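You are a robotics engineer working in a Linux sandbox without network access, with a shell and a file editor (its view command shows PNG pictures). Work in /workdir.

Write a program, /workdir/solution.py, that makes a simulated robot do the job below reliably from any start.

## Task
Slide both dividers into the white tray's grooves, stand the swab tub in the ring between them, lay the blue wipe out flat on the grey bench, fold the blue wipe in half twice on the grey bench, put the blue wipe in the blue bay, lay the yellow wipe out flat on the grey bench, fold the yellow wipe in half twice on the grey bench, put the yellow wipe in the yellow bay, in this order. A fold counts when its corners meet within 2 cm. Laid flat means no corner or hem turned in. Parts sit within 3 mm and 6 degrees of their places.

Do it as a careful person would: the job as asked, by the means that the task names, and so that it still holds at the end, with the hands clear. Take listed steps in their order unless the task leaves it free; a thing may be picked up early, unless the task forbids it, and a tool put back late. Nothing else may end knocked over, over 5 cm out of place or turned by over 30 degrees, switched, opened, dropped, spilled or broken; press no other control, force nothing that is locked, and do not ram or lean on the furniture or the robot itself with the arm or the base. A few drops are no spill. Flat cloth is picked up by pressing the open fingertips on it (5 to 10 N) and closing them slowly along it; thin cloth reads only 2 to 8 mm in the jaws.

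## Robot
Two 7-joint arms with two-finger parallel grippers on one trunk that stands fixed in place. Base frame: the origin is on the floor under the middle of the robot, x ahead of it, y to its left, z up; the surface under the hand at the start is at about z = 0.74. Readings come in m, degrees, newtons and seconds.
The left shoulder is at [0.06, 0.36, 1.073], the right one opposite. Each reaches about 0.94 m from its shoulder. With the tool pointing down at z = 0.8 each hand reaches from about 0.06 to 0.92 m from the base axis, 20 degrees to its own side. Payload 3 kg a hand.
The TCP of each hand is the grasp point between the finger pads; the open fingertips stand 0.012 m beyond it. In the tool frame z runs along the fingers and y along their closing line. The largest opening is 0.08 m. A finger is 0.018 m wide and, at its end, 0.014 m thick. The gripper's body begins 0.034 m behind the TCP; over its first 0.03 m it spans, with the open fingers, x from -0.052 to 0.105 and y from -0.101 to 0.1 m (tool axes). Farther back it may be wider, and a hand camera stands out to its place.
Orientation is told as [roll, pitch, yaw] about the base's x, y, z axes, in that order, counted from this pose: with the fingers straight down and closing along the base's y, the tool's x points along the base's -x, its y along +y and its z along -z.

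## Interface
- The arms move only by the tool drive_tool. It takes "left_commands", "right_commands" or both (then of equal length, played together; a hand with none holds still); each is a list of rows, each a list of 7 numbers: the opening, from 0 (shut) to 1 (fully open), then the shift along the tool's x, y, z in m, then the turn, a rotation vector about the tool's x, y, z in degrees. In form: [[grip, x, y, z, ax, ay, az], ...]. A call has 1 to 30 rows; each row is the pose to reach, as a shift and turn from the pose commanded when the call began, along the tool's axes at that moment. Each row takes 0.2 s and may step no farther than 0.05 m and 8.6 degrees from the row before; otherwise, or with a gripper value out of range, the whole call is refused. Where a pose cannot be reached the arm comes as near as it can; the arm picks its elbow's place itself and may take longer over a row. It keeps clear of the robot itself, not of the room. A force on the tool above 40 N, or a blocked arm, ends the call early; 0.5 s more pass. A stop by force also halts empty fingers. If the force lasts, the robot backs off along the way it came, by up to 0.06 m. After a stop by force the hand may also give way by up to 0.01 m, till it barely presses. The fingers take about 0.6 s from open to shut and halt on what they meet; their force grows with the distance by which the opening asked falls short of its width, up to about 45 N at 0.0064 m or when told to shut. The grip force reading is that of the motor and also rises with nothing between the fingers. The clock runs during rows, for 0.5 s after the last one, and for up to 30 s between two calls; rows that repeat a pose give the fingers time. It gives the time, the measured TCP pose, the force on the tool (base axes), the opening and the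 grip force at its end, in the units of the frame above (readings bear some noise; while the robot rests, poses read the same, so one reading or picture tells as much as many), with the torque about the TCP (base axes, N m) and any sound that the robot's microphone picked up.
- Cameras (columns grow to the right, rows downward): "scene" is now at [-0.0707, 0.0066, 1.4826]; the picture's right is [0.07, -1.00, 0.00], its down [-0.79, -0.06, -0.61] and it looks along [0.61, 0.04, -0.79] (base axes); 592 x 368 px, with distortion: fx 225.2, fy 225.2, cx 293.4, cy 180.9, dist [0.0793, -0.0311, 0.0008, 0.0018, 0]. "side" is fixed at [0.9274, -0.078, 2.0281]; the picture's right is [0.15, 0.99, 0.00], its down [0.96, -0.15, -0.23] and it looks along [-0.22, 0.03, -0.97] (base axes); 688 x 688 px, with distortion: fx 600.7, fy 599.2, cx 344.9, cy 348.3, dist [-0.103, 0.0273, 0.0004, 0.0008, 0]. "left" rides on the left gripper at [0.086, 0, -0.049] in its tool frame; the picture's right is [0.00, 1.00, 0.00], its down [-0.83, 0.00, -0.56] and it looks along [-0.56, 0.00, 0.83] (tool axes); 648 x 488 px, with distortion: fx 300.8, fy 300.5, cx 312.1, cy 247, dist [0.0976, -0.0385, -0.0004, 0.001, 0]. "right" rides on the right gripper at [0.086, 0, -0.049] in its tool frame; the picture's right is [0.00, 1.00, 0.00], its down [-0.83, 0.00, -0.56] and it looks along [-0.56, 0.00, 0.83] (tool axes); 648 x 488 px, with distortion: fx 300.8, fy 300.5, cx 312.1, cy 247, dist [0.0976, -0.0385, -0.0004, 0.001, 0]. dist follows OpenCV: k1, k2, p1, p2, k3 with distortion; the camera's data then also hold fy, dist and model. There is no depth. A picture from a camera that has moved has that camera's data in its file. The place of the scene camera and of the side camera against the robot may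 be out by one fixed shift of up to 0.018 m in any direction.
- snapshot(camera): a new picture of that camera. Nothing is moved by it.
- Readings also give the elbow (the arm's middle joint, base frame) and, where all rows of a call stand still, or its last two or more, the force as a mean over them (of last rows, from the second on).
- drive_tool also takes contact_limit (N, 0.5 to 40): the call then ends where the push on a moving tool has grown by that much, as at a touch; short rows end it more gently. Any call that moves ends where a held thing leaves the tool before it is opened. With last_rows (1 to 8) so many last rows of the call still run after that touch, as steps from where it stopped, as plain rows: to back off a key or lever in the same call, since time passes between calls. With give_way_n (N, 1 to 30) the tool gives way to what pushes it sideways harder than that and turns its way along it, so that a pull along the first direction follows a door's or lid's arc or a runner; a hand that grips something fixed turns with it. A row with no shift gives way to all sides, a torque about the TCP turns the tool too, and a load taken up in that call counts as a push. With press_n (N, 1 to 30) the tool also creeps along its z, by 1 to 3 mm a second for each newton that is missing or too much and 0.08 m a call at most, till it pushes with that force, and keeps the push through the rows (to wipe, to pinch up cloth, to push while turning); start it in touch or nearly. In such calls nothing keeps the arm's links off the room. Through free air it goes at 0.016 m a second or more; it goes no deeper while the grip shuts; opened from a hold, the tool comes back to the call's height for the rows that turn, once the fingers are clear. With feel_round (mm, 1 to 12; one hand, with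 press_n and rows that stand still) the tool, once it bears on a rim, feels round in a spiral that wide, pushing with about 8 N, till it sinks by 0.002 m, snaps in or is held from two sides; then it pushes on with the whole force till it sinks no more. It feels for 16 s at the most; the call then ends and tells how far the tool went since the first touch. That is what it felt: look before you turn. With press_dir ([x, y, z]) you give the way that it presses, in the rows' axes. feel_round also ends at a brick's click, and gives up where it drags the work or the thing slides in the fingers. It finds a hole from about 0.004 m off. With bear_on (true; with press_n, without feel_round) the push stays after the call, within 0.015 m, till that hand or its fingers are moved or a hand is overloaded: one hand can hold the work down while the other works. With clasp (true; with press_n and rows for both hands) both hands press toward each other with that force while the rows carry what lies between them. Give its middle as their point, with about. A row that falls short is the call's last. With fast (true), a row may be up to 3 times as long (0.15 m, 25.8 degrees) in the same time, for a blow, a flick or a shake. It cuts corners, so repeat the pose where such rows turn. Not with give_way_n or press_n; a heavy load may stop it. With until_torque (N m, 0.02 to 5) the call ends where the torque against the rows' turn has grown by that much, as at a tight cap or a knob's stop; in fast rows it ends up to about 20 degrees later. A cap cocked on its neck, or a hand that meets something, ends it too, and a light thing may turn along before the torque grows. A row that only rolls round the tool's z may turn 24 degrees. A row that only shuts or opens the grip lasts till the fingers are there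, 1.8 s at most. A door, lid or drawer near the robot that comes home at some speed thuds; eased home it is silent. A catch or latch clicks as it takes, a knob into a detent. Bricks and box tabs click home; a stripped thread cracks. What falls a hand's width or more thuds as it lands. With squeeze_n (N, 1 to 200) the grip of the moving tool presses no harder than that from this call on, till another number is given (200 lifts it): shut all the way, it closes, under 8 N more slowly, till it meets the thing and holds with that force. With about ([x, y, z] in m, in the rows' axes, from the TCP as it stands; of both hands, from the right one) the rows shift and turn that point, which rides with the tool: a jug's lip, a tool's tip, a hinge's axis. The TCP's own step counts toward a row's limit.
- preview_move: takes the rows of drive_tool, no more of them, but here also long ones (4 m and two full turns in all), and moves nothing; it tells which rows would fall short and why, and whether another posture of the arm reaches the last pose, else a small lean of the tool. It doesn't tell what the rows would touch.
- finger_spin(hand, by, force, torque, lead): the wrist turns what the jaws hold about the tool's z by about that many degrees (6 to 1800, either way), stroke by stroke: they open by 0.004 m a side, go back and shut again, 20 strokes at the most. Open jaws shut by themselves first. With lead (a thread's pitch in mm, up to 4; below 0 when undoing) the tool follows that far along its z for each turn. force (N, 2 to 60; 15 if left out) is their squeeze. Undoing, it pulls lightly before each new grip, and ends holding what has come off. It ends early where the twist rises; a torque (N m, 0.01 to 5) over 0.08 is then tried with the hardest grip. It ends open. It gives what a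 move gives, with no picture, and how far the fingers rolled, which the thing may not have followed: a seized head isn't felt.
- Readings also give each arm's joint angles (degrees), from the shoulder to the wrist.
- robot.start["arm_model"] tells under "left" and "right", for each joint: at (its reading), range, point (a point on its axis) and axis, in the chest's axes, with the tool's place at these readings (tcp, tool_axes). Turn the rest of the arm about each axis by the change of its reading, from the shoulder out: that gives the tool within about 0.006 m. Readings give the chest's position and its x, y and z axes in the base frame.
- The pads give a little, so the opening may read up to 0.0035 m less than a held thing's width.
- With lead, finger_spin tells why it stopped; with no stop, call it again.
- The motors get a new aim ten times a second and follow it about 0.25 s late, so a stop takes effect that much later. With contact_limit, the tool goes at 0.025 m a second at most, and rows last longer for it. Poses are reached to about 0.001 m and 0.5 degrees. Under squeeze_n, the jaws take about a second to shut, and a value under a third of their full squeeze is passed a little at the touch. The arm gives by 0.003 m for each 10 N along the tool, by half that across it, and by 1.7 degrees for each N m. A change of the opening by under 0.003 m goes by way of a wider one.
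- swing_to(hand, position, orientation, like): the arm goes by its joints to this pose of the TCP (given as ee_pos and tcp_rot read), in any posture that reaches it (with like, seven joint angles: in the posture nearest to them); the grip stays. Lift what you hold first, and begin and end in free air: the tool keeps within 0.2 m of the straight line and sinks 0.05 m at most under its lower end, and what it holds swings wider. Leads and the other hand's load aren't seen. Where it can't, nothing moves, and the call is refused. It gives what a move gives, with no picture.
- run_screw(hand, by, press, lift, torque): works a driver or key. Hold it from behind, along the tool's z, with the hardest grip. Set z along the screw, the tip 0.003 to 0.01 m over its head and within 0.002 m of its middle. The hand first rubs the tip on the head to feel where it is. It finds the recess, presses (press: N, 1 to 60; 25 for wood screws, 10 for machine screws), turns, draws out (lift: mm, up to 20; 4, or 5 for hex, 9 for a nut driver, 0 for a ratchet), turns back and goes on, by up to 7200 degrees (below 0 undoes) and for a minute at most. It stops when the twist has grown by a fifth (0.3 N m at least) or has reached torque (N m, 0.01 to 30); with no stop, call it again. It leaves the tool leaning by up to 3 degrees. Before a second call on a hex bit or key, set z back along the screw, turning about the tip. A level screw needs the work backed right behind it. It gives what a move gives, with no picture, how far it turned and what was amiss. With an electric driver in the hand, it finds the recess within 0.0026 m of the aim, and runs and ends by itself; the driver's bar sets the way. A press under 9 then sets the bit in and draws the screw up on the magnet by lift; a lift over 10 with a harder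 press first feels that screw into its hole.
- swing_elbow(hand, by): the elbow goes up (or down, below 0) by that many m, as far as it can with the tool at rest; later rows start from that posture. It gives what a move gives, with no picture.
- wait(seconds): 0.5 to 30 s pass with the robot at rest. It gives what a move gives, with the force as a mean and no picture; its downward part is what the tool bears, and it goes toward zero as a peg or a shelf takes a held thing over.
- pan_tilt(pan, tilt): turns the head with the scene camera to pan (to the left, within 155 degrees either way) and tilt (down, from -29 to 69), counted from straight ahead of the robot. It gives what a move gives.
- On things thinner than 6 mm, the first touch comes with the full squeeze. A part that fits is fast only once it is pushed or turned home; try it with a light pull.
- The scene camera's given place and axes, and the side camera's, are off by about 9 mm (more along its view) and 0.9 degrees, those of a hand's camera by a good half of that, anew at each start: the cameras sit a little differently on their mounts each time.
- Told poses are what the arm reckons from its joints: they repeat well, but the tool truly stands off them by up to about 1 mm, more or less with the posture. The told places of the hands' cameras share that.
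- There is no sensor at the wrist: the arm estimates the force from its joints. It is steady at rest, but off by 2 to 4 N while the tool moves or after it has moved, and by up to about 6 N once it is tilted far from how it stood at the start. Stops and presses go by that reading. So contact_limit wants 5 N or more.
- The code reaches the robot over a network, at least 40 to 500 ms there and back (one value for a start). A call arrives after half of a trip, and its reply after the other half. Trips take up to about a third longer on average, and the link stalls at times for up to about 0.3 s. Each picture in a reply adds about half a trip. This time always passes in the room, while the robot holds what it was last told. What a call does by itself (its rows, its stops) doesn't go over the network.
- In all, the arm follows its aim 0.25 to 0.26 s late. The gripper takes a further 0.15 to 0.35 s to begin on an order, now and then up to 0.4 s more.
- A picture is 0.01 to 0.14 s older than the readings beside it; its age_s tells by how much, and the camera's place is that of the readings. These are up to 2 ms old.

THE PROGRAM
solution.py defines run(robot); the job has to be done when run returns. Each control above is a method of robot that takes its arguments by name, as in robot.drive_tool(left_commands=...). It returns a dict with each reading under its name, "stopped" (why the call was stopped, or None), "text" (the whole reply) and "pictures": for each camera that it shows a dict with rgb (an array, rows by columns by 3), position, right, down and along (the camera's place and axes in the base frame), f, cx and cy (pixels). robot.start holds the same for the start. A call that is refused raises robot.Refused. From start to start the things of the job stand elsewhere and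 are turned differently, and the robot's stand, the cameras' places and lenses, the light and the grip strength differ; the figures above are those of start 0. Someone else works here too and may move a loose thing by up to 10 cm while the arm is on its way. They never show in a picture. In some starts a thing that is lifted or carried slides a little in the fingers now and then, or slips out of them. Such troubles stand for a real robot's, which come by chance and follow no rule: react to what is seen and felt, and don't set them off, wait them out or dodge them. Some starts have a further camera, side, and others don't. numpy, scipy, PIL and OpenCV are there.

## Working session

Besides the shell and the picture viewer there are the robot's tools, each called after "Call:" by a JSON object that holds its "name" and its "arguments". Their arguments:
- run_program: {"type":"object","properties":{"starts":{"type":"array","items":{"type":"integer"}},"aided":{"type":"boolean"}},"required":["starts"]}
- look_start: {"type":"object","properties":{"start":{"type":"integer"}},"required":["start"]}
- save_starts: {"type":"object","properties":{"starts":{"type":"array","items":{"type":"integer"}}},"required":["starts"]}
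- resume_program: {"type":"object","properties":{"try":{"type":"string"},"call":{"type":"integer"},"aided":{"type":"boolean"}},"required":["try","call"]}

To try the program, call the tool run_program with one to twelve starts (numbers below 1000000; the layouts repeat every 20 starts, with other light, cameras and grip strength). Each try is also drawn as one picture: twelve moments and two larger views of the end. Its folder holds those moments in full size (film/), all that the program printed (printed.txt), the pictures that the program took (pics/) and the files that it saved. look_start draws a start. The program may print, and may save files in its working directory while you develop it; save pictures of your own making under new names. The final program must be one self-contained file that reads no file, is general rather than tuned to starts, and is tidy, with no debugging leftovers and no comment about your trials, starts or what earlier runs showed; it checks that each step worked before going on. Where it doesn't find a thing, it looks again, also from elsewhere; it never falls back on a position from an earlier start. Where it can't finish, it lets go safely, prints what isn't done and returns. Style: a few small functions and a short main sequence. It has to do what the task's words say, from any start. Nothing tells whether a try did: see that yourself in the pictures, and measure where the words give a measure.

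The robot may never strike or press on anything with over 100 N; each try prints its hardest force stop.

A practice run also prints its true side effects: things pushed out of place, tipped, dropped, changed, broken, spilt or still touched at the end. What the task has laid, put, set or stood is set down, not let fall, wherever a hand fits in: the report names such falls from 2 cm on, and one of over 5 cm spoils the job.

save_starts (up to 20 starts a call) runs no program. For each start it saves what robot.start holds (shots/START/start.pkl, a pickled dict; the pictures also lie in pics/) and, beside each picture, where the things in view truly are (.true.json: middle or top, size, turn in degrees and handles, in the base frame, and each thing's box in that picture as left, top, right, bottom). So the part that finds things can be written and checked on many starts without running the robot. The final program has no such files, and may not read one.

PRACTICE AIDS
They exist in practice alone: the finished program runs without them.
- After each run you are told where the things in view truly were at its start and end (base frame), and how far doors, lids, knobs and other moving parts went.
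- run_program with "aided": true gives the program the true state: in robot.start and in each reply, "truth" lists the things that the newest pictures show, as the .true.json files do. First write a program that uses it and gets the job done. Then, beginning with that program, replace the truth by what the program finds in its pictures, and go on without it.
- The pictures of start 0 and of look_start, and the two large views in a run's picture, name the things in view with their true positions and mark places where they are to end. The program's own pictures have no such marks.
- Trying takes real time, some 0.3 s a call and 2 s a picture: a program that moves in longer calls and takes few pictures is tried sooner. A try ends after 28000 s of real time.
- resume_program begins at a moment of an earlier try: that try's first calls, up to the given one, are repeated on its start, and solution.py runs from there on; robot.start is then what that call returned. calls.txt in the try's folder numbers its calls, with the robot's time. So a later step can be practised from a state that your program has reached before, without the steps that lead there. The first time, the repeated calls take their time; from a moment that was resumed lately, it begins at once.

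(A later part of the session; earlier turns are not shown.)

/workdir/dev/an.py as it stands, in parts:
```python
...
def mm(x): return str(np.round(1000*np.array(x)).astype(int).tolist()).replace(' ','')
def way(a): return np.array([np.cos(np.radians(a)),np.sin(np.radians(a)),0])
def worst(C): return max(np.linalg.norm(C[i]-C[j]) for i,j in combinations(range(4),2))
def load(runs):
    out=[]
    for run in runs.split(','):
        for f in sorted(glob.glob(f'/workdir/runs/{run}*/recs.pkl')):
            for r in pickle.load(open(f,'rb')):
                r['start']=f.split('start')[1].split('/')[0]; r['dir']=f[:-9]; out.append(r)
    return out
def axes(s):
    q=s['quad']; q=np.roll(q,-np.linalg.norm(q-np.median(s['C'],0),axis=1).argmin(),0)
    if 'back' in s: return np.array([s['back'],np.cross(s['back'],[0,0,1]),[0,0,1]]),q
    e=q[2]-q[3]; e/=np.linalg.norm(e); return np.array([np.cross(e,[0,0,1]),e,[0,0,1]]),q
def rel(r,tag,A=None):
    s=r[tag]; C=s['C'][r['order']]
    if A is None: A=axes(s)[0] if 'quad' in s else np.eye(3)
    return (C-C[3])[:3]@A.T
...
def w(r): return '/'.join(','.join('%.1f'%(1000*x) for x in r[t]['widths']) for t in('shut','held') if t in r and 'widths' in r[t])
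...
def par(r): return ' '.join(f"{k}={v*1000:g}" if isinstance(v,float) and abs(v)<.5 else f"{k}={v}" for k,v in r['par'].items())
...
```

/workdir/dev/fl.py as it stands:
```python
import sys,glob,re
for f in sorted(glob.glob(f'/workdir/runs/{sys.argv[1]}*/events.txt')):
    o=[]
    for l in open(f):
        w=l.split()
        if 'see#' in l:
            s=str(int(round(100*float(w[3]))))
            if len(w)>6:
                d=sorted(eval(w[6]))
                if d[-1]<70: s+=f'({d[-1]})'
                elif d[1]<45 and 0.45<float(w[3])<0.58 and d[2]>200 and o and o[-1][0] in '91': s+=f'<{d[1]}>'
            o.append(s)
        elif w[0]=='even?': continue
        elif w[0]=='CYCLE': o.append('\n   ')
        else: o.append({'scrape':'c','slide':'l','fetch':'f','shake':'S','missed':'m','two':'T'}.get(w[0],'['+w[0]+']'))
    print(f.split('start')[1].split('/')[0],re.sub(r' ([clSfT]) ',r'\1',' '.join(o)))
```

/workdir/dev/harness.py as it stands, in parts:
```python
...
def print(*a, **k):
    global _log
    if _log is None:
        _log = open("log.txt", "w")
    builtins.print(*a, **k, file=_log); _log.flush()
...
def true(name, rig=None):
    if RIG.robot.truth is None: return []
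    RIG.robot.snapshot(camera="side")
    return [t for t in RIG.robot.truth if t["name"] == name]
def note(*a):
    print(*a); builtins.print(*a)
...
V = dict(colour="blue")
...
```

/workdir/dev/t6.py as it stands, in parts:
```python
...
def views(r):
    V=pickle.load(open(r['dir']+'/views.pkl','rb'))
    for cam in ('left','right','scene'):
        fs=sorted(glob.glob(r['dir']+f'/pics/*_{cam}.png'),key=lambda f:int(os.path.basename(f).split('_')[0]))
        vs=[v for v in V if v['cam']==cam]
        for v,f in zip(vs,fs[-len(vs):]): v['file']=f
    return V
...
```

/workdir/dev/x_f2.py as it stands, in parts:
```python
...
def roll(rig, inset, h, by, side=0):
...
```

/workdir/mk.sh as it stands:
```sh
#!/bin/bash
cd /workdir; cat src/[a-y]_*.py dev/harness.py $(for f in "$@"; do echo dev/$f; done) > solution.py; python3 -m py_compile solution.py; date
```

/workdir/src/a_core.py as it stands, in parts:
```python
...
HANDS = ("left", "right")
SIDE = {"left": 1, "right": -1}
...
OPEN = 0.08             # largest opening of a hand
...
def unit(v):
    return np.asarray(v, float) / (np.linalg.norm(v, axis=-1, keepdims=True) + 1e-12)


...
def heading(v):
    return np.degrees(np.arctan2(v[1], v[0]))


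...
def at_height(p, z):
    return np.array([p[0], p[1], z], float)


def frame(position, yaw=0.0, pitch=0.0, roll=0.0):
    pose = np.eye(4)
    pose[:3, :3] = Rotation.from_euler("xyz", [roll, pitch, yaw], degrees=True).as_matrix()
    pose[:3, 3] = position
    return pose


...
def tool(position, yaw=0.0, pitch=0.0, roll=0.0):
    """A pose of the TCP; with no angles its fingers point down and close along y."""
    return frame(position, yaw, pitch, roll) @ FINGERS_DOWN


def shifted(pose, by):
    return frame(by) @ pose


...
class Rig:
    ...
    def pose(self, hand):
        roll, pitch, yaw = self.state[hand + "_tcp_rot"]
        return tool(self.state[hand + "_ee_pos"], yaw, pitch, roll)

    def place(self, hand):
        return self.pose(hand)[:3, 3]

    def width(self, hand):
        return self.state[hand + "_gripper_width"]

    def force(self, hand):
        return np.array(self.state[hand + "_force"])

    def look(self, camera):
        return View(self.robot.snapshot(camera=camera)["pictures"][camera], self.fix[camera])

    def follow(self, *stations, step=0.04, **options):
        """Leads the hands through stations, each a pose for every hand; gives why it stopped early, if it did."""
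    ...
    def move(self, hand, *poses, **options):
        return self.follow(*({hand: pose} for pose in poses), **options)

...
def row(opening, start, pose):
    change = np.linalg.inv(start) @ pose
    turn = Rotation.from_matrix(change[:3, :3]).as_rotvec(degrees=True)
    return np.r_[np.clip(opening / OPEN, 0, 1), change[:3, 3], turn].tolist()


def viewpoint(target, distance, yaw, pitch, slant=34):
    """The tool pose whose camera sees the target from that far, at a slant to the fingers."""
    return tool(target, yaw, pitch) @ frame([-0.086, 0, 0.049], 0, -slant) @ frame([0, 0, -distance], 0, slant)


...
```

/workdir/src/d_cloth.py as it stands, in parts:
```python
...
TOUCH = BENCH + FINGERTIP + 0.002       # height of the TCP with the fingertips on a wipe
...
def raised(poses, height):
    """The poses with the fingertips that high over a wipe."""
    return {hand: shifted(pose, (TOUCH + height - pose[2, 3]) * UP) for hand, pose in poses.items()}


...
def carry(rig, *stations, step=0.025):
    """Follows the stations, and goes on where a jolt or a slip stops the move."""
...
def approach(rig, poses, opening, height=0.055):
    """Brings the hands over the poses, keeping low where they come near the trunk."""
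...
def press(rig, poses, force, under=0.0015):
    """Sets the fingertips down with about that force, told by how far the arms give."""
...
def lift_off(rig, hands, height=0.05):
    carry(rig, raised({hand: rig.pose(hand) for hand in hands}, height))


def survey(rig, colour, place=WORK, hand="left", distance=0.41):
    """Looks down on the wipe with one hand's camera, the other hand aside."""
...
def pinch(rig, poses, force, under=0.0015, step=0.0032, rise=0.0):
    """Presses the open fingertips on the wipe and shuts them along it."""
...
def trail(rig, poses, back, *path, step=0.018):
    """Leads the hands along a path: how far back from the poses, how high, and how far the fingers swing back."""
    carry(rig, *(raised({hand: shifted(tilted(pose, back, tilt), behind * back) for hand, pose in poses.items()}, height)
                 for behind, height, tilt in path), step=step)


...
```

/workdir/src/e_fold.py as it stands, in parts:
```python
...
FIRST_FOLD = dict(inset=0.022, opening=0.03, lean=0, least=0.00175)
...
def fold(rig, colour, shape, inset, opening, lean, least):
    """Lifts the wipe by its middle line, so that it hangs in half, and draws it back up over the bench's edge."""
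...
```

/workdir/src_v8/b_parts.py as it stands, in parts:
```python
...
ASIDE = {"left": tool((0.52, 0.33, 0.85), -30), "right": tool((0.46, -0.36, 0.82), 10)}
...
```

```bash
cd /workdir/dev; cat > t18.py <<'E'
from an import *
import cv2
R=load(sys.argv[1])
def feat(s):
    q=axes(s)[1]; sides=np.linalg.norm(q-np.roll(q,-1,0),axis=1)
    d=[cv2.pointPolygonTest(np.float32(q[:,:2]),tuple(map(float,p)),True) for p in s['rim'][::2]]
    blunt=np.linalg.norm(q[0,:2]-s['rim'],axis=1).min()
    return f"{mm(sides)} i{mm(max(d))} b{mm(blunt)}"
rows=[]
for k,r in enumerate(R):
    if r['kind']=='F2' and 'post' in r and r['order'] and 'C' in r['post']:
        seq=[]
        for n in R[k+1:]:
            if n['dir']!=r['dir'] or n['kind'] not in('hop','bay'): break
            if 'post' in n and 'C' in n['post']: seq.append(n['kind'][0]+mm(worst(n['post']['C'])))
        s=r['pre']; d=way(s['facing']); o=r['order']; sign=np.array([1,1,-1,-1])
        L0=((s['C'][o]-s['mid'])@d)*sign; L1=((r['shut']['C'][o]-s['mid'])@d)*sign
        H=r['hang']['poses']['left'][2,3]-0.012-r['hang']['C'][o][:,2]
        Rr=rel(r,'post')
        rows.append(f"{par(r).replace('end=tilt ','')} {r['start']}{r['colour'][0]} w{w(r)} off{mm([(L0[0]-L0[3])/2,(L0[1]-L0[2])/2])} g{mm(L0-L1)} H{mm(H)} d{mm(Rr[:,0])} e{mm(Rr[:,1])} {feat(r['post'])} W{mm(worst(r['post']['C']))} {' '.join(seq)}")
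print('\n'.join(sorted(rows)))
E
python3 t18.py 054; python3 an.py 054 F1 | grep -v "W[0-9] " ; python3 fl.py 054 | grep " m "
```

```text
rise=5 op=71 176y w4.0,3.4 off[-1,-2] g[39,40,19,24] H[84,88,107,97] d[-9,-7,12] e[12,8,-6] [140,123,120,134] i14 b20 W28 h20
rise=5 op=71 177b w4.2,4.2 off[0,2] g[38,29,37,38] H[86,102,91,88] d[6,16,2] e[-5,-4,-1] [126,119,121,134] i5 b5 W17 
rise=5 op=71 177y w4.6,4.8 off[-1,-2] g[33,28,25,25] H[85,98,102,98] d[-12,1,3] e[13,1,1] [139,112,121,129] i12 b15 W22 h18
rise=5 op=71 179y w4.6,4.6 off[1,-5] g[27,24,29,37] H[98,100,104,87] d[10,12,17] e[-2,-8,-8] [124,125,125,131] i4 b5 W19 h16
rise=5 op=71 181b w10.8,3.6 off[-2,5] g[21,20,25,28] H[97,115,95,96] d[1,15,-2] e[-10,-16,0] [134,114,122,136] i12 b15 W23 
rise=5 op=71 182y w4.3,3.8 off[0,-3] g[23,22,26,32] H[100,102,109,99] d[4,4,10] e[2,-3,-5] [127,123,123,130] i5 b7 W14 h13
rise=5 op=71 184b w4.6,7.3 off[-1,-1] g[22,23,26,26] H[102,103,103,98] d[3,3,3] e[9,7,2] [130,124,123,127] i5 b3 W10 
rise=5 op=71 186y w4.0,4.7 off[0,-1] g[28,27,24,24] H[97,99,103,97] d[3,5,6] e[9,2,2] [130,110,123,129] i5 b3 W12 h14
rise=5 op=71 188b w4.1,3.8 off[0,4] g[24,19,32,35] H[98,116,91,89] d[8,24,2] e[0,-9,-1] [124,124,125,138] i8 b10 W26 
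rise=5 op=71 188y w4.1,5.4 off[-1,-4] g[24,22,26,26] H[98,102,105,97] d[0,4,7] e[3,0,-2] [128,124,125,126] i3 b4 W16 h12
rise=5 op=71 193b w4.2,4.0 off[0,-5] g[24,23,28,37] H[99,101,104,86] d[11,12,17] e[-5,-9,-6] [125,125,124,129] i2 b4 W18 
rise=5 op=71 193y w4.8,4.0 off[0,-3] g[24,23,31,36] H[98,100,103,88] d[8,11,14] e[-5,-11,-9] [126,125,124,128] i3 b4 W17 h14
rise=5 op=77 181y w9.4,4.0 off[1,-2] g[33,32,31,32] H[87,85,99,89] d[-4,-8,9] e[9,7,-5] [134,123,122,131] i11 b14 W21 h21
rise=5 op=77 192b w5.0,7.3 off[-2,-2] g[40,40,37,35] H[82,85,91,87] d[-3,2,5] e[15,15,-8] [142,131,121,122] i15 b4 W24 
rise=8 op=71 184y w5.3,5.0 off[1,-2] g[24,24,25,25] H[100,100,100,99] d[3,2,1] e[14,10,2] [135,119,124,125] i9 b2 W16 h12
rise=8 op=77 176b w4.4,5.0 off[0,-5] g[37,31,31,35] H[88,95,102,84] d[0,8,15] e[4,-3,-6] [128,110,124,138] i7 b11 W18 
rise=8 op=77 178y w4.2,5.1 off[1,0] g[36,36,35,37] H[89,92,92,87] d[2,6,4] e[4,0,0] [128,112,122,127] i4 b5 W13 h12
rise=8 op=77 179b w4.6,3.8 off[1,-1] g[35,34,28,38] H[84,88,102,83] d[5,6,21] e[-11,-15,-8] [129,132,126,125] i11 b5 W22 
rise=8 op=77 182b w4.1,4.1 off[1,-3] g[36,30,31,35] H[87,96,101,84] d[1,11,12] e[1,-13,-5] [127,122,124,134] i7 b8 W19 
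rise=8 op=77 183b w4.2,7.2 off[-2,4] g[38,28,35,38] H[93,110,90,88] d[12,29,1] e[3,-1,-3] [128,135,124,138] i6 b6 W29 
rise=8 op=77 183y w9.5,3.8 off[2,-1] g[35,34,30,32] H[84,86,95,82] d[6,3,13] e[-9,-9,-4] [127,123,124,131] i7 b2 W18 h22
rise=8 op=77 186b w4.0,4.3 off[1,-3] g[36,33,30,34] H[89,97,101,86] d[-1,13,13] e[-10,-10,-6] [123,111,122,131] i6 b6 W17 
rise=8 op=77 192y w7.1,6.4 off[1,-3] g[37,34,18,21] H[86,89,116,102] d[-14,-13,14] e[0,-5,-8] [124,130,124,142] i8 b9 W31 h37
== F1
178.0 end=iron w2.1,2.1 pre [[1,13],[5,6]] -> [[0,-14],[-15,-9]] W18 top20
184.1 end=iron w2.2,0.0 pre [[10,-2],[-1,-2]] -> [[-242,6],[-245,14]] W245 top9
188.1 end=iron w2.3,2.2 pre [[3,1],[5,4]] -> [[0,-4],[-1,-3]] W11 top11
192.0 end=iron w1.4,2.2 pre [[-1,-2],[11,7]] -> [[-239,-2],[-238,5]] W239 top10
    42f79c88c100 m 99 99 99 51<6>l51 26(16) 25(12)
    35f41c94c96c97 m 97 97 97 51<6>l51 27(24) 27(24) 
```

```bash
cd /workdir/dev; python3 - <<'E'
from an import *
for r in load('047,049,050,051,052,053,054'):
    if r['kind'] in('F1','F2') and 'shut' in r and min(r['shut']['widths'])<0.001 and r['pairs']:
        s=r['pre']; d=way(s['facing'])
        print(r['start'],r['kind'],w(r),[mm([(s['C'][i]-r['shut']['C'][i])@d,-(s['C'][j]-r['shut']['C'][j])@d]) for i,j in r['pairs']], mm(r['shut']['top']-.74))
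E
python3 - <<'E'
import pickle,glob
for st in (181,188,183):
  R=pickle.load(open(glob.glob(f'/workdir/runs/054_start{st}*/recs.pkl')[0],'rb'))
  print(st,[(r['kind'],{k:v['n'] for k,v in r.items() if isinstance(v,dict) and 'n' in v}) for r in R if r['kind']=='F2'])
E
cat x_r.py x_t.py | head -40; sed -n 95,125p ../runs/054_start181/calls.txt | cut -c1-60 | tr '\n' ';'
```

```text
131 F2 0.0,0.0 ['[0,0]', '[0,0]'] 11
184 F1 2.2,0.0 ['[17,8]', '[14,12]'] 14
188 F1 2.2,0.0 ['[-9,10]', '[17,14]'] 14
193 F2 2.6,0.0 ['[18,15]', '[18,12]'] 21
184 F1 2.2,0.0 ['[18,11]', '[13,13]'] 14
181 [('F2', {'far': 93, 'pre': 96, 'shut': 103, 'hang': 106, 'post': 114}), ('F2', {'far': 180, 'pre': 183, 'shut': 190, 'hang': 193, 'post': 201})]
188 [('F2', {'far': 92, 'pre': 95, 'shut': 102, 'hang': 105, 'post': 113}), ('F2', {'far': 179, 'pre': 182, 'shut': 189, 'hang': 192, 'post': 200})]
183 [('F2', {'far': 101, 'pre': 104, 'shut': 111, 'hang': 114, 'post': 122}), ('F2', {'far': 257, 'pre': 260, 'shut': 267, 'hang': 270, 'post': 278})]

def experiment(rig):
    global RNG
    RNG = np.random.default_rng(1)
    tray = resumed(rig)
    V.update(colour="yellow", cycle=0)
    shape = survey(rig, "yellow", tray, WORK, "right", 0.28)
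    for step, kw in trial(rig, tray):
        shape = step(rig, "yellow", tray, shape, **kw) or survey(rig, "yellow", tray, WORK, "right", 0.28)

def experiment(rig):
    tray = resumed(rig)
    approach(rig, {"left": ASIDE["left"]}, OPEN, 0.1)
    for y, a, side in ((-0.1, 0, 90), (0.0, 30, 90), (0.1, 45, 90), (0.0, 45, -90), (0.12, 60, -90), (-0.1, 30, -90)):
        rig.move("right", tool((0.33, y, 0.82), a + side))
        for t in (0, 30, 45, 60, 75):
            goal = tilted(tool((0.21, y, 0.80 if t == 0 else 0.785), a + side), way(a), t)
            rig.move("right", goal)
            err = np.linalg.inv(goal) @ rig.pose("right")
            e = np.linalg.norm(err[:3, 3]), np.degrees(Rotation.from_matrix(err[:3, :3]).magnitude())
            note(y, a, side, t, "err", round(e[0], 3), round(e[1]), "elbow", rig.state["right_elbow"], np.int32(rig.state["right_joint angles"]))
            if e[0] > 0.01 or e[1] > 3: break
        rig.robot.snapshot(camera="side"); rig.robot.snapshot(camera="right")
        rig.move("right", tool((0.23, y, 0.82), a + side), tool((0.4, -0.1, 0.85), 45))
95 186.8 s snapshot;96 187.4 s snapshot;97 189.1 s drive_tool;98 190.1 s drive_tool;99 192.0 s drive_tool;100 193.0 s drive_tool;101 201.9 s drive_tool;102 202.9 s drive_tool;103 203.2 s snapshot;104 205.0 s drive_tool;105 207.3 s drive_tool;106 207.6 s snapshot;107 212.2 s drive_tool;108 216.3 s drive_tool;109 218.5 s drive_tool;110 221.6 s drive_tool;111 223.1 s drive_tool;112 226.0 s drive_tool;113 229.6 s drive_tool;114 229.9 s snapshot;115 234.1 s drive_tool;116 237.4 s drive_tool;117 237.7 s snapshot;118 240.3 s drive_tool;119 241.6 s drive_tool;120 243.2 s drive_tool;121 244.2 s drive_tool;122 250.2 s drive_tool;123 251.7 s drive_tool;124 252.0 s snapshot;125 255.6 s drive_tool;
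```

```bash
cd /workdir/dev; cat x_fix.py | head -20; cat > x_g.py <<'E'

def script(rig, plan, rows):
    """plan: hand -> list of (fraction, width, rise)"""
    cmd = {}
    for hand, pts in plan.items():
        f, wd, z = np.transpose(pts)
        cmd[hand + "_commands"] = [row(np.interp(k / rows, f, wd), rig.pose(hand), shifted(rig.pose(hand), [0, 0.0002 * (k % 2), np.interp(k / rows, f, z)])) for k in range(1, rows + 1)]
        rig.opening[hand] = wd[-1]
    rig.state = rig.robot.drive_tool(**cmd)
def now():
    return np.array(true(V["colour"] + " wipe")[0]["own_corners"])
def experiment(rig):
    V["colour"] = COL
    C = now(); far = C[:, 0].argsort(); facing = heading(C[far[2:]].sum(0) - C[far[:2]].sum(0))
    ends = [sorted(far[:2], key=lambda i: -C[i, 2]), sorted(far[2:], key=lambda i: C[i, 2])]
    o = ORDER or ends[0] + ends[1]
    mid = C.mean(0) - 0.061 * way(facing + 90); sign = np.array([-1, -1, 1, 1])
    L = lambda C: ((C[o] - mid) @ way(facing)) * sign
    L0 = L(C); note("L0", mm(L0))
    def tell(tag): note(tag, "w", [round(1000 * rig.width(h), 1) for h in HANDS], "g", mm(L0 - L(now())))
    poses = variant(rig, mid, facing, tell)
    tell("shut")
    carry(rig, raised(poses, 0.04), step=0.012)
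    back = way(180)
    trail(rig, poses, back, (0.02, 0.135, 0))
    C = now(); hand = list(poses)[0]
    note("hang", mm(rig.place(hand)[2] - 0.012 - C[o, 2]), "y", mm(C[o, 1] - rig.place(hand)[1]), "x", mm(C[o, 0] - rig.place(hand)[0]))
    for h in HANDS + ("scene",): rig.look(h)
E
cat > x_v.py <<'E'

COL, ORDER = "blue", None
def variant(rig, mid, facing, tell):
    approach(rig, {"left": ASIDE["left"]}, OPEN, 0.1)
    poses = {"right": tool(at_height(mid, TOUCH), facing + 90)}
    approach(rig, poses, 0.06)
    pinch(rig, poses, 8, rise=0.004)
    return poses
E
python3 -c "
import pickle
for s in (181,188,183):
  R=pickle.load(open(f'/workdir/runs/054_start{s}/recs.pkl','rb')); print([r['order'] for r in R if r['kind']=='F2'])"; grep -n "ASIDE" ../src/b_parts.py | head -3; cd ..; ./mk.sh x_g.py x_v.py
```

```text
def resumed(rig):
    rig.fix.update({k: np.array(v) for k, v in {'left': [-0.000309090178031598, -0.0015174623534011825, -0.0012321463263217636, -0.002223126000408551, 0.003890248178313179, -0.0001610619310366448], 'right': [-0.0015171642678301585, -0.003302232328774713, -0.0069657786599905186, -0.0020866506595568295, 0.006098193047101317, 0.003986318667014973]}.items()})
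    return frame([0.64, -0.298, 0.744])
[[3, 0, 1, 2], [0, 1, 2, 3]]
[[3, 0, 1, 2], [0, 1, 2, 3]]
[[3, 0, 1, 2], [0, 3, 2, 1]]
13:ASIDE = {"left": tool((0.52, 0.33, 0.85), -30), "right": tool((0.46, -0.36, 0.82), 10)}
106:        rig.move("right", tool([0.56, -0.38, 0.92]), ASIDE["right"])
110:        rig.travel("left", ASIDE["left"])
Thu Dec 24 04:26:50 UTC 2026
```

Call:
{"name": "resume_program", "arguments": {"try": "054_start181", "call": 96, "aided": true}}

```text
start 181: the program ran to its end; ended at 211 s after 15 calls; force stops 0; side effects: wipe blue is still touched; picture: runs/055_start181/film.png
truly, at the start (base frame, m): red divider middle [0.843, -0.231, 0.774], turned -113.0 degrees; red divider middle [0.883, -0.248, 0.774], turned -113.0 degrees; swab tub middle [0.779, -0.055, 0.785], turned -73.0 degrees; blue wipe middle [0.677, 0.401, 0.758], its own corners [[0.597, 0.415, 0.741], [0.633, 0.354, 0.741], [0.696, 0.306, 0.741], [0.733, 0.494, 0.746]], 33% lying open; grey bench top [0.62, 0.052, 0.74], turned -90.0 degrees; blue bay top [0.64, -0.187, 0.744], turned 180.0 degrees; yellow wipe middle [0.753, 0.086, 0.755], its own corners [[0.783, 0.037, 0.743], [0.818, 0.166, 0.741], [0.717, 0.175, 0.741], [0.715, -0.03, 0.746]], 39% lying open; yellow bay top [0.64, -0.409, 0.744], turned 180.0 degrees; white tray middle [0.64, -0.298, 0.762], turned 180.0 degrees; black slotted rest middle [0.863, -0.239, 0.75], turned -113.0 degrees
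truly, at the end (base frame, m): red divider middle [0.843, -0.231, 0.774], turned -113.0 degrees; red divider middle [0.883, -0.248, 0.774], turned -113.0 degrees; swab tub middle [0.779, -0.055, 0.785], turned -73.0 degrees; blue wipe middle [0.377, 0.012, 0.829], its own corners [[0.366, 0.066, 0.749], [0.37, 0.061, 0.775], [0.385, 0.065, 0.774], [0.364, 0.064, 0.777]], 9% lying open; grey bench top [0.62, 0.052, 0.74], turned -90.0 degrees; blue bay top [0.64, -0.187, 0.744], turned 180.0 degrees; yellow wipe middle [0.753, 0.086, 0.755], its own corners [[0.783, 0.037, 0.743], [0.818, 0.166, 0.741], [0.717, 0.175, 0.741], [0.715, -0.03, 0.746]], 39% lying open; yellow bay top [0.64, -0.409, 0.744], turned 180.0 degrees; white tray middle [0.64, -0.298, 0.762], turned 180.0 degrees
L0 [119,126,119,126]
shut w [79.9, 2.9] g [19,10,21,24]
hang [100,128,102,102] y [57,59,54,58] x [-13,-10,-6,7]
real 54 elbows [0.3539, -0.3009]
```

```bash
cd /workdir/dev; cat > x_v.py <<'E'

COL, ORDER = "blue", [3, 0, 1, 2]
def variant(rig, mid, facing, tell):
    edge = mid + 0.061 * way(facing + 90)
    approach(rig, {"left": tool(edge + 0.14 * way(facing + 90), facing - 90)}, OPEN, 0.1)
    rig.move("left", viewpoint(at_height(edge, 0.75), 0.19, facing - 90, -42, 34))
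    poses = {"right": tool(at_height(edge - 0.03 * way(facing + 90), TOUCH), facing + 90, -9)}
    approach(rig, poses, 0.06)
    press(rig, poses, 8)
    rig.look("left")
    for a, b in ((60, 52), (52, 44), (44, 34), (34, 24), (24, 14), (14, 0)):
        script(rig, {"right": [(0, a / 1000, 0), (1, b / 1000, 0)]}, 2 if a > 50 else 3)
        rig.look("left"); tell(b)
    return poses
E
cd ..; ./mk.sh x_g.py x_v.py
```

```text
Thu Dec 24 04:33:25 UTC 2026
```

Call:
{"name": "resume_program", "arguments": {"try": "054_start181", "call": 96, "aided": true}}

```text
start 181: the program ran to its end; ended at 226 s after 33 calls; force stops 0; side effects: wipe blue is still touched; picture: runs/056_start181/film.png
truly, at the start (base frame, m): red divider middle [0.843, -0.231, 0.774], turned -113.0 degrees; red divider middle [0.883, -0.248, 0.774], turned -113.0 degrees; swab tub middle [0.779, -0.055, 0.785], turned -73.0 degrees; blue wipe middle [0.677, 0.401, 0.758], its own corners [[0.597, 0.415, 0.741], [0.633, 0.354, 0.741], [0.696, 0.306, 0.741], [0.733, 0.494, 0.746]], 33% lying open; grey bench top [0.62, 0.052, 0.74], turned -90.0 degrees; blue bay top [0.64, -0.187, 0.744], turned 180.0 degrees; yellow wipe middle [0.753, 0.086, 0.755], its own corners [[0.783, 0.037, 0.743], [0.818, 0.166, 0.741], [0.717, 0.175, 0.741], [0.715, -0.03, 0.746]], 39% lying open; yellow bay top [0.64, -0.409, 0.744], turned 180.0 degrees; white tray middle [0.64, -0.298, 0.762], turned 180.0 degrees; black slotted rest middle [0.863, -0.239, 0.75], turned -113.0 degrees
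truly, at the end (base frame, m): red divider middle [0.843, -0.231, 0.774], turned -113.0 degrees; red divider middle [0.883, -0.248, 0.774], turned -113.0 degrees; swab tub middle [0.779, -0.055, 0.785], turned -73.0 degrees; blue wipe middle [0.378, 0.02, 0.826], its own corners [[0.367, 0.083, 0.754], [0.371, 0.073, 0.779], [0.378, 0.083, 0.782], [0.361, 0.076, 0.783]], 9% lying open; grey bench top [0.62, 0.052, 0.74], turned -90.0 degrees; blue bay top [0.64, -0.187, 0.744], turned 180.0 degrees; yellow wipe middle [0.753, 0.086, 0.755], its own corners [[0.783, 0.037, 0.743], [0.818, 0.166, 0.741], [0.717, 0.175, 0.741], [0.715, -0.03, 0.746]], 39% lying open; yellow bay top [0.64, -0.409, 0.744], turned 180.0 degrees; white tray middle [0.64, -0.298, 0.762], turned 180.0 degrees
L0 [119,126,119,126]
52 w [79.9, 50.0] g [4,4,2,3]
44 w [79.9, 41.8] g [9,8,8,8]
34 w [79.9, 37.1] g [18,16,14,15]
24 w [79.9, 22.3] g [20,19,18,19]
14 w [79.9, 13.0] g [28,18,24,25]
0 w [79.9, 3.2] g [32,19,28,30]
shut w [79.9, 3.2] g [32,19,28,30]
hang [94,122,98,94] y [38,45,35,45] x [-11,-3,-1,7]
real 105 elbows [0.3271, -0.3008]
```

```bash
cd /workdir; ls runs/056_start181/pics | tr '\n' ' '; cat > dev/sh1.py <<'E'
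import sys,glob,cv2,numpy as np
fs=sorted(glob.glob(f'/workdir/runs/{sys.argv[1]}*/pics/*_left.png'))
x0,y0,x1,y1=map(int,sys.argv[2:6]); sc=float(sys.argv[6]); cols=int(sys.argv[7])
ims=[]
for f in fs:
    im=cv2.imread(f)[y0:y1,x0:x1].astype(float); im=np.uint8(np.clip(im*230/np.percentile(im,98),0,255))
    ims.append(cv2.resize(im,None,fx=sc,fy=sc,interpolation=cv2.INTER_CUBIC))
while len(ims)%cols: ims.append(ims[0]*0)
cv2.imwrite('/workdir/v/a.png',np.vstack([np.hstack(ims[i:i+cols]) for i in range(0,len(ims),cols)]))
E
ls v >/dev/null || ls dev/v; python3 dev/sh1.py 056 210 170 420 280 3 2
```

```text
122_right.json 122_right.png 123_side.json 123_side.png 131_left.json 131_left.png 133_left.json 133_left.png 134_side.json 134_side.png 136_left.json 136_left.png 137_side.json 137_side.png 139_left.json 139_left.png 140_side.json 140_side.png 143_left.json 143_left.png 144_side.json 144_side.png 146_left.json 146_left.png 147_side.json 147_side.png 149_left.json 149_left.png 151_side.json 151_side.png 152_side.json 152_side.png 155_side.json 155_side.png 156_left.json 156_left.png 157_right.json 157_right.png 158_scene.json 158_scene.png 
```

View /workdir/v/a.png

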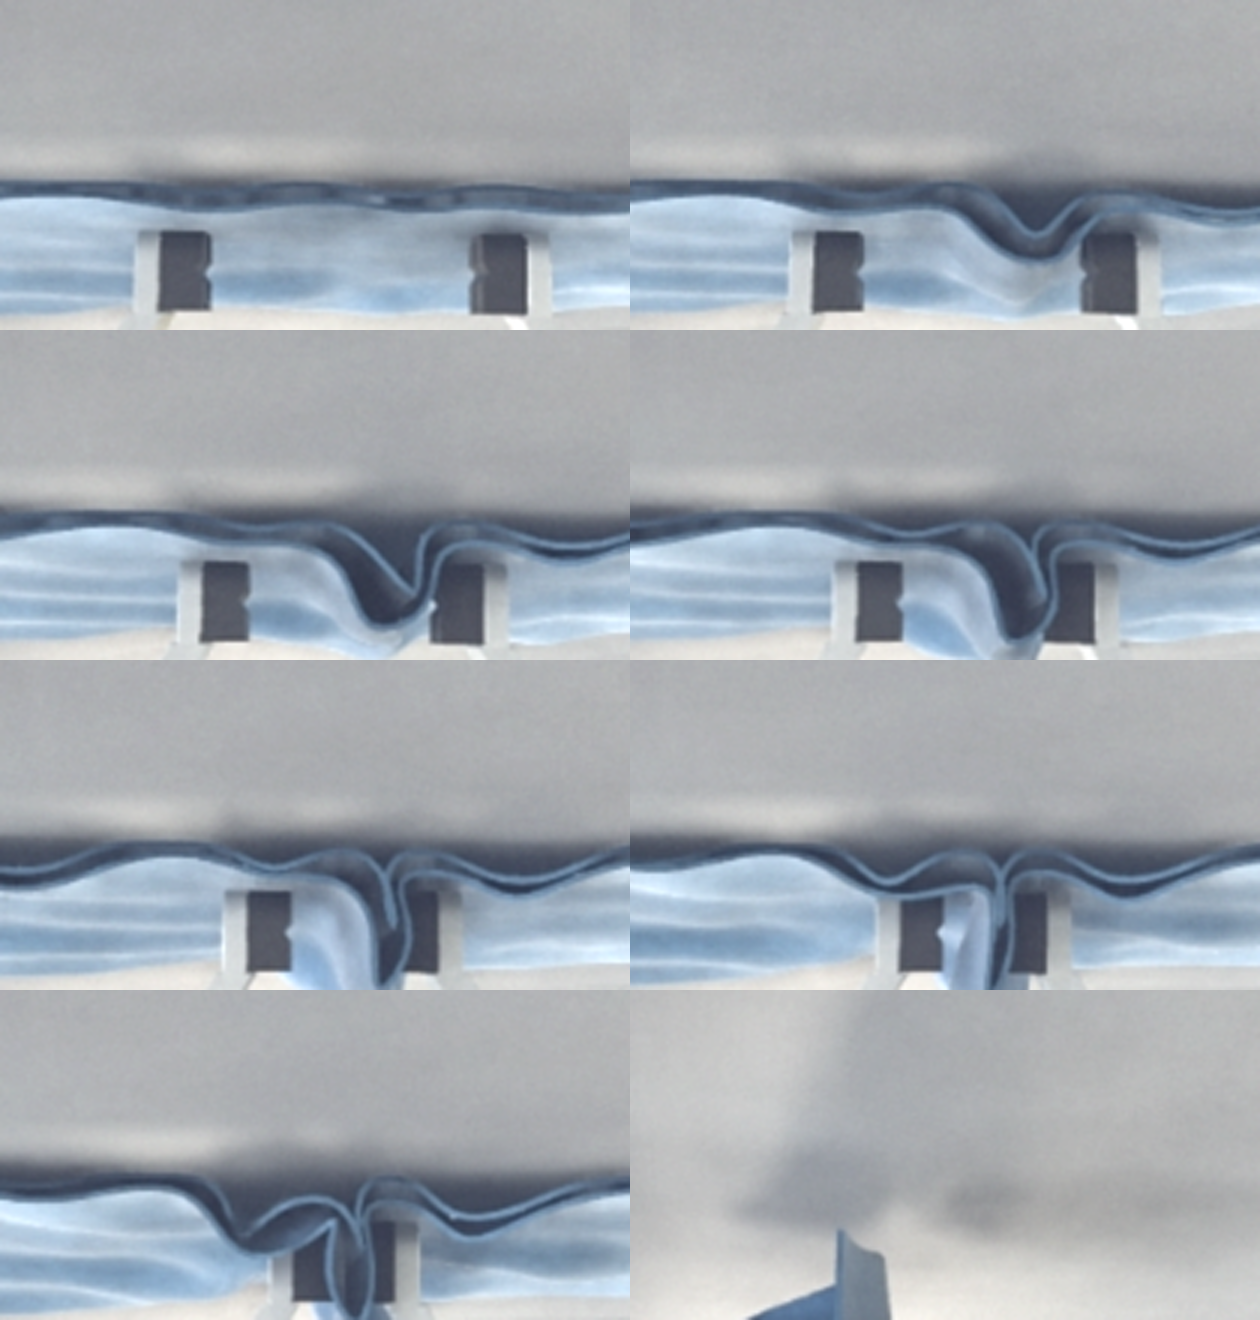

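```bash
cd /workdir/dev; cat > x_v.py <<'E'

COL, ORDER = "blue", [3, 0, 1, 2]
def variant(rig, mid, facing, tell):
    edge = mid + 0.061 * way(facing + 90)
    approach(rig, {"left": tool(edge + 0.14 * way(facing + 90), facing - 90)}, OPEN, 0.1)
    rig.move("left", viewpoint(at_height(edge, 0.75), 0.19, facing - 90, -42, 34))
    poses = {"right": tool(at_height(edge - 0.03 * way(facing + 90), TOUCH), facing + 90, -9)}
    approach(rig, poses, 0.03)
    press(rig, poses, 8)
    for a, b in ((30, 20), (20, 0)):
        script(rig, {"right": [(0, a / 1000, 0), (1, b / 1000, 0)]}, (a - b) // 3)
        rig.look("left"); tell(b)
    rig.opening["right"] = 0.01
    carry(rig, raised(poses, 0.004))
    rig.opening["right"] = 0.04
    carry(rig, raised(poses, 0.012))
    press(rig, poses, 8)
    rig.look("left"); tell("again")
    for a, b in ((40, 27), (27, 14), (14, 0)):
        script(rig, {"right": [(0, a / 1000, 0), (1, b / 1000, 0)]}, (a - b) // 3)
        rig.look("left"); tell(b)
    return poses
E
cd ..; ./mk.sh x_g.py x_v.py
```

```text
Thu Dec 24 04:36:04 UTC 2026
```

Call:
{"name": "resume_program", "arguments": {"try": "054_start181", "call": 96, "aided": true}}

```text
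start 181: the program ran to its end; ended at 230 s after 36 calls; force stops 0; side effects: wipe blue is still touched; picture: runs/057_start181/film.png
truly, at the start (base frame, m): red divider middle [0.843, -0.231, 0.774], turned -113.0 degrees; red divider middle [0.883, -0.248, 0.774], turned -113.0 degrees; swab tub middle [0.779, -0.055, 0.785], turned -73.0 degrees; blue wipe middle [0.677, 0.401, 0.758], its own corners [[0.597, 0.415, 0.741], [0.633, 0.354, 0.741], [0.696, 0.306, 0.741], [0.733, 0.494, 0.746]], 33% lying open; grey bench top [0.62, 0.052, 0.74], turned -90.0 degrees; blue bay top [0.64, -0.187, 0.744], turned 180.0 degrees; yellow wipe middle [0.753, 0.086, 0.755], its own corners [[0.783, 0.037, 0.743], [0.818, 0.166, 0.741], [0.717, 0.175, 0.741], [0.715, -0.03, 0.746]], 39% lying open; yellow bay top [0.64, -0.409, 0.744], turned 180.0 degrees; white tray middle [0.64, -0.298, 0.762], turned 180.0 degrees; black slotted rest middle [0.863, -0.239, 0.75], turned -113.0 degrees
truly, at the end (base frame, m): red divider middle [0.843, -0.231, 0.774], turned -113.0 degrees; red divider middle [0.883, -0.248, 0.774], turned -113.0 degrees; swab tub middle [0.779, -0.055, 0.785], turned -73.0 degrees; blue wipe middle [0.378, 0.019, 0.83], its own corners [[0.368, 0.076, 0.765], [0.366, 0.083, 0.787], [0.382, 0.093, 0.788], [0.362, 0.074, 0.782]], 9% lying open; grey bench top [0.62, 0.052, 0.74], turned -90.0 degrees; blue bay top [0.64, -0.187, 0.744], turned 180.0 degrees; yellow wipe middle [0.753, 0.086, 0.755], its own corners [[0.783, 0.037, 0.743], [0.818, 0.166, 0.741], [0.717, 0.175, 0.741], [0.715, -0.03, 0.746]], 39% lying open; yellow bay top [0.64, -0.409, 0.744], turned 180.0 degrees; white tray middle [0.64, -0.298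, 0.762], turned 180.0 degrees
L0 [119,126,119,126]
20 w [79.9, 18.7] g [7,7,6,7]
0 w [79.9, 2.5] g [17,11,14,15]
again w [79.9, 40.0] g [8,1,10,11]
27 w [79.9, 30.2] g [16,9,16,18]
14 w [79.9, 12.6] g [25,18,25,26]
0 w [79.9, 3.6] g [29,22,29,30]
shut w [79.9, 3.6] g [29,22,29,30]
hang [95,112,89,88] y [36,38,45,55] x [-13,-7,-10,8]
real 111 elbows [0.3271, -0.3008]
```

```bash
cd /workdir; sed -i 's/\[y0:y1,x0:x1\]/[y0:y1,x0:x1][::-1,::-1]/; s/^fs=\(.*\)$/fs=\1[:-1]/' dev/sh1.py; python3 dev/sh1.py 057 230 215 400 300 3 2
```

```text
(no output)
```

View /workdir/v/a.png

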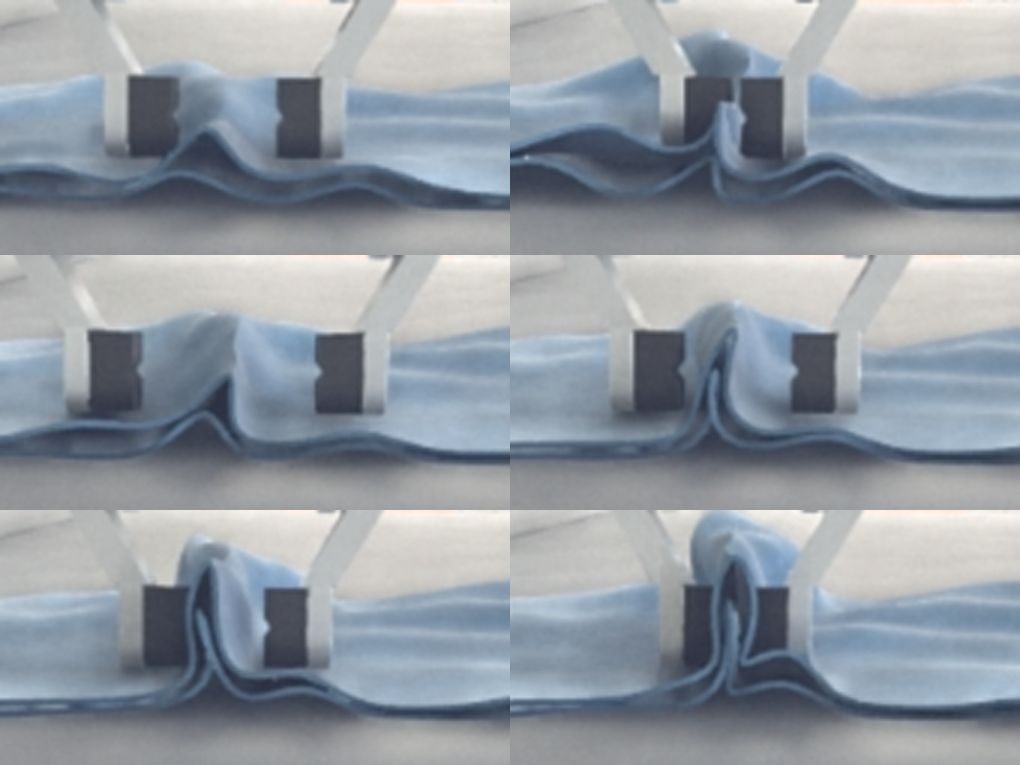

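```bash
cd /workdir/dev; python3 -c "
import pickle
R=pickle.load(open('/workdir/runs/054_start181/recs.pkl','rb')); print([(r['kind'],{k:v['n'] for k,v in r.items() if isinstance(v,dict) and 'n' in v}) for r in R if r['kind']=='F1'])
V=pickle.load(open('/workdir/runs/054_start181/views.pkl','rb'))
print({c:[round(float(x),5) for x in [v for v in V if v['cam']==c][-1]['fix']] for c in ('left','right')})" > /tmp/o; cat /tmp/o; cat > x_s.py <<E

def experiment(rig):
    rig.fix.update({k: np.array(v) for k, v in $(tail -1 /tmp/o).items()}); rig.tray = frame([0.64, -0.298, 0.744])
    def now(tag):
        t = true("blue wipe")[0]; C = np.array(t["own_corners"])
        note(tag, mm([np.linalg.norm(C[i] - C[j]) for i, j in ((0, 1), (1, 2), (2, 3), (3, 0), (0, 2), (1, 3))]), t["top_z"]); return C
    for pull in (0.006, 0.012):
        C = now("pre")
        a, b = sorted([C[1], C[3]], key=lambda c: -c[1]); u = unit(at_height(a - b, 0))
        poses = {"left": tool(a - 0.035 * u, -70), "right": tool(b + 0.035 * u, 70)}
        approach(rig, poses, 0.0, 0.04)
        press(rig, poses, 5)
        rig.follow({h: shifted(rig.pose(h), SIDE[h] * pull * u) for h in HANDS}, step=0.003)
        now("pulled"); note(rig.force("left"), rig.force("right"))
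        lift_off(rig, poses, 0.04)
    now("after")
    shape = survey(rig, "blue")
    fold(rig, "blue", shape, **FIRST_FOLD)
    C = now("folded"); note(mm(C))
E
cd ..; ./mk.sh x_s.py
```

```text
[('F1', {'far': 64, 'pre': 67, 'shut': 74, 'hang': 77, 'post': 85}), ('F1', {'far': 151, 'pre': 154, 'shut': 161, 'hang': 164, 'post': 172})]
{'left': [-0.00538, -0.00042, 0.01731, -0.00352, -0.0068, -0.005], 'right': [-0.00503, -0.00194, 0.00812, 0.00291, 0.00747, 0.00754]}
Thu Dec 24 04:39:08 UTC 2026
```

Call:
{"name": "resume_program", "arguments": {"try": "054_start181", "call": 64, "aided": true}}

```text
start 181: the program ran to its end; ended at 191 s after 39 calls; force stops 0; side effects: none; picture: runs/058_start181/film.png
truly, at the start (base frame, m): red divider middle [0.843, -0.231, 0.774], turned -113.0 degrees; red divider middle [0.883, -0.248, 0.774], turned -113.0 degrees; swab tub middle [0.779, -0.055, 0.785], turned -73.0 degrees; blue wipe middle [0.677, 0.401, 0.758], its own corners [[0.597, 0.415, 0.741], [0.633, 0.354, 0.741], [0.696, 0.306, 0.741], [0.733, 0.494, 0.746]], 33% lying open; grey bench top [0.62, 0.052, 0.74], turned -90.0 degrees; blue bay top [0.64, -0.187, 0.744], turned 180.0 degrees; yellow wipe middle [0.753, 0.086, 0.755], its own corners [[0.783, 0.037, 0.743], [0.818, 0.166, 0.741], [0.717, 0.175, 0.741], [0.715, -0.03, 0.746]], 39% lying open; yellow bay top [0.64, -0.409, 0.744], turned 180.0 degrees; white tray middle [0.64, -0.298, 0.762], turned 180.0 degrees; black slotted rest middle [0.863, -0.239, 0.75], turned -113.0 degrees
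truly, at the end (base frame, m): red divider middle [0.843, -0.231, 0.774], turned -113.0 degrees; red divider middle [0.883, -0.248, 0.774], turned -113.0 degrees; swab tub middle [0.779, -0.055, 0.785], turned -73.0 degrees; blue wipe middle [0.38, 0.019, 0.742], its own corners [[0.306, -0.092, 0.741], [0.342, 0.152, 0.741], [0.338, 0.144, 0.743], [0.31, -0.099, 0.746]], 50% lying open; grey bench top [0.62, 0.052, 0.74], turned -90.0 degrees; blue bay top [0.64, -0.187, 0.744], turned 180.0 degrees; yellow wipe middle [0.753, 0.086, 0.755], its own corners [[0.783, 0.037, 0.743], [0.818, 0.166, 0.741], [0.717, 0.175, 0.741], [0.715, -0.03, 0.746]], 39% lying open; yellow bay top [0.64, -0.409, 0.744], turned 180.0 degrees; white tray middle [0.64, -0.298, 0.762], turned 180.0 degrees
pre [243,243,243,242,349,337] 0.747
pulled [247,248,246,247,350,349] 0.745
[-1.3 -1.5  3.9] [0.3 0.6 4.9]
pre [246,247,246,246,350,347] 0.746
pulled [246,247,245,246,332,363] 0.751
[-3.1 -1.4  6.8] [0.8 0.6 3.6]
after [237,241,244,241,332,349] 0.751
folded [247,9,245,9,238,253] 0.759
[[306,-92,741],[342,152,741],[338,144,743],[310,-99,746]]
real 105 elbows [0.315, -0.363]
```

```bash
cd /workdir/dev; cat > t19.py <<'E'
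from an import *
R=load(sys.argv[1]); X=[]
def sk(q):
    q=q[:,:2]; d=[q[0]-q[2],q[1]-q[3]]; d.sort(key=lambda v:-v[0]*v[1]); return 1000*(np.linalg.norm(d[0])-np.linalg.norm(d[1]))
for k,r in enumerate(R[:-1]):
    n=R[k+1]
    if r['kind']=='F1' and n['kind']=='F2' and n['dir']==r['dir'] and 'pre' in n and n['order']:
        s=n['pre']; L0=1000*((s['C'][n['order']]-s['mid'])@way(s['facing']))*[1,1,-1,-1]
        X.append((sk(r['far']['quad']),sk(r['pre']['quad']),sk(r['pre']['C']),(L0[1]-L0[2])/2-(L0[0]-L0[3])/2,(L0[0]+L0[1]-L0[2]-L0[3])/4,r['pre']['facing']-180))
X=np.array(X); print(len(X),'mean',X.mean(0).round(1),'sd',X.std(0).round(1))
for i in range(3):
    p=np.polyfit(X[:,i],X[:,3],1); print(i,p.round(2),'res',(X[:,3]-np.polyval(p,X[:,i])).std().round(2),'zero at',(-p[1]/p[0]).round(1),'err vs true',(X[:,i]-X[:,2]).mean().round(1),(X[:,i]-X[:,2]).std().round(1))
A=np.c_[X[:,2],X[:,5],np.ones(len(X))]; c=np.linalg.lstsq(A,X[:,3],rcond=None)[0]; print(c.round(2),(X[:,3]-A@c).std())
E
python3 t19.py 052,053,054
```

```text
67 mean [ 0.2 -0.2  1.5 -1.1 -0.5  0.4] sd [5.  6.3 6.3 3.8 1.4 3.2]
0 [-0.63 -0.95] res 2.03 zero at -1.5 err vs true -1.3 3.0
1 [-0.5  -1.18] res 2.06 zero at -2.4 err vs true -1.7 4.1
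2 [-0.55 -0.23] res 1.51 zero at -0.4 err vs true 0.0 0.0
[-0.57  0.18 -0.28] 1.3998006061730948
```

```bash
cd /workdir/dev; cat >> t19.py <<'E'
def tips(s):
    q=s['quad'][:,:2]; m=q.mean(0); r=s['rim']
    return np.array([r[((r-m)@(c-m)).argmax()] for c in q])
Y=[]
for k,r in enumerate(R[:-1]):
    n=R[k+1]
    if r['kind']=='F1' and n['kind']=='F2' and n['dir']==r['dir'] and 'pre' in n and n['order']:
        Y.append((sk(tips(r['far'])),sk(tips(r['pre'])),r['colour']=='blue',int(r['start'])))
Y=np.array(Y)
for name,v in (('far tips',Y[:,0]),('pre tips',Y[:,1]),('avg far',(Y[:,0]+X[:,0])/2),('avg quads',(X[:,0]+X[:,1])/2),('tips both',Y[:,:2].mean(1))):
    p=np.polyfit(v,X[:,3],1); print(name,p.round(2),'res',(X[:,3]-np.polyval(p,v)).std().round(2),'err',(v-X[:,2]).mean().round(1),(v-X[:,2]).std().round(1))
print({int(s):(Y[:,0]-X[:,2])[Y[:,3]==s].round().astype(int).tolist() for s in set(Y[:,3])})
E
python3 t19.py 052,053,054 | tail -6
```

```text
far tips [-0.63  0.15] res 1.55 err 0.4 1.6
pre tips [-0.56 -0.15] res 1.45 err 0.1 2.3
avg far [-0.66 -0.36] res 1.63 err -0.5 2.1
avg quads [-0.6  -1.08] res 1.82 err -1.5 3.1
tips both [-0.61  0.03] res 1.32 err 0.3 1.6
{192: [-2, -3, -2, -1, 1, 1], 193: [0, 2, 0, -2, 1], 175: [3, 0, 1], 176: [-1, 2, 1, 2, 0, 0], 177: [-1, 0, -2, 0, 2, 1], 178: [-2, 3, 0, 1, 2], 179: [-2, 0], 181: [3, 0, 5, 0, 2, 0], 182: [2, 2, -3, 1, 0, 1], 183: [-2, -2, 3, -1, 2, 3], 184: [1, -1, 0, -1, -1], 186: [-1, 1, -1, 1, -2, 1], 188: [3, 1, 0, 1, 2]}
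```

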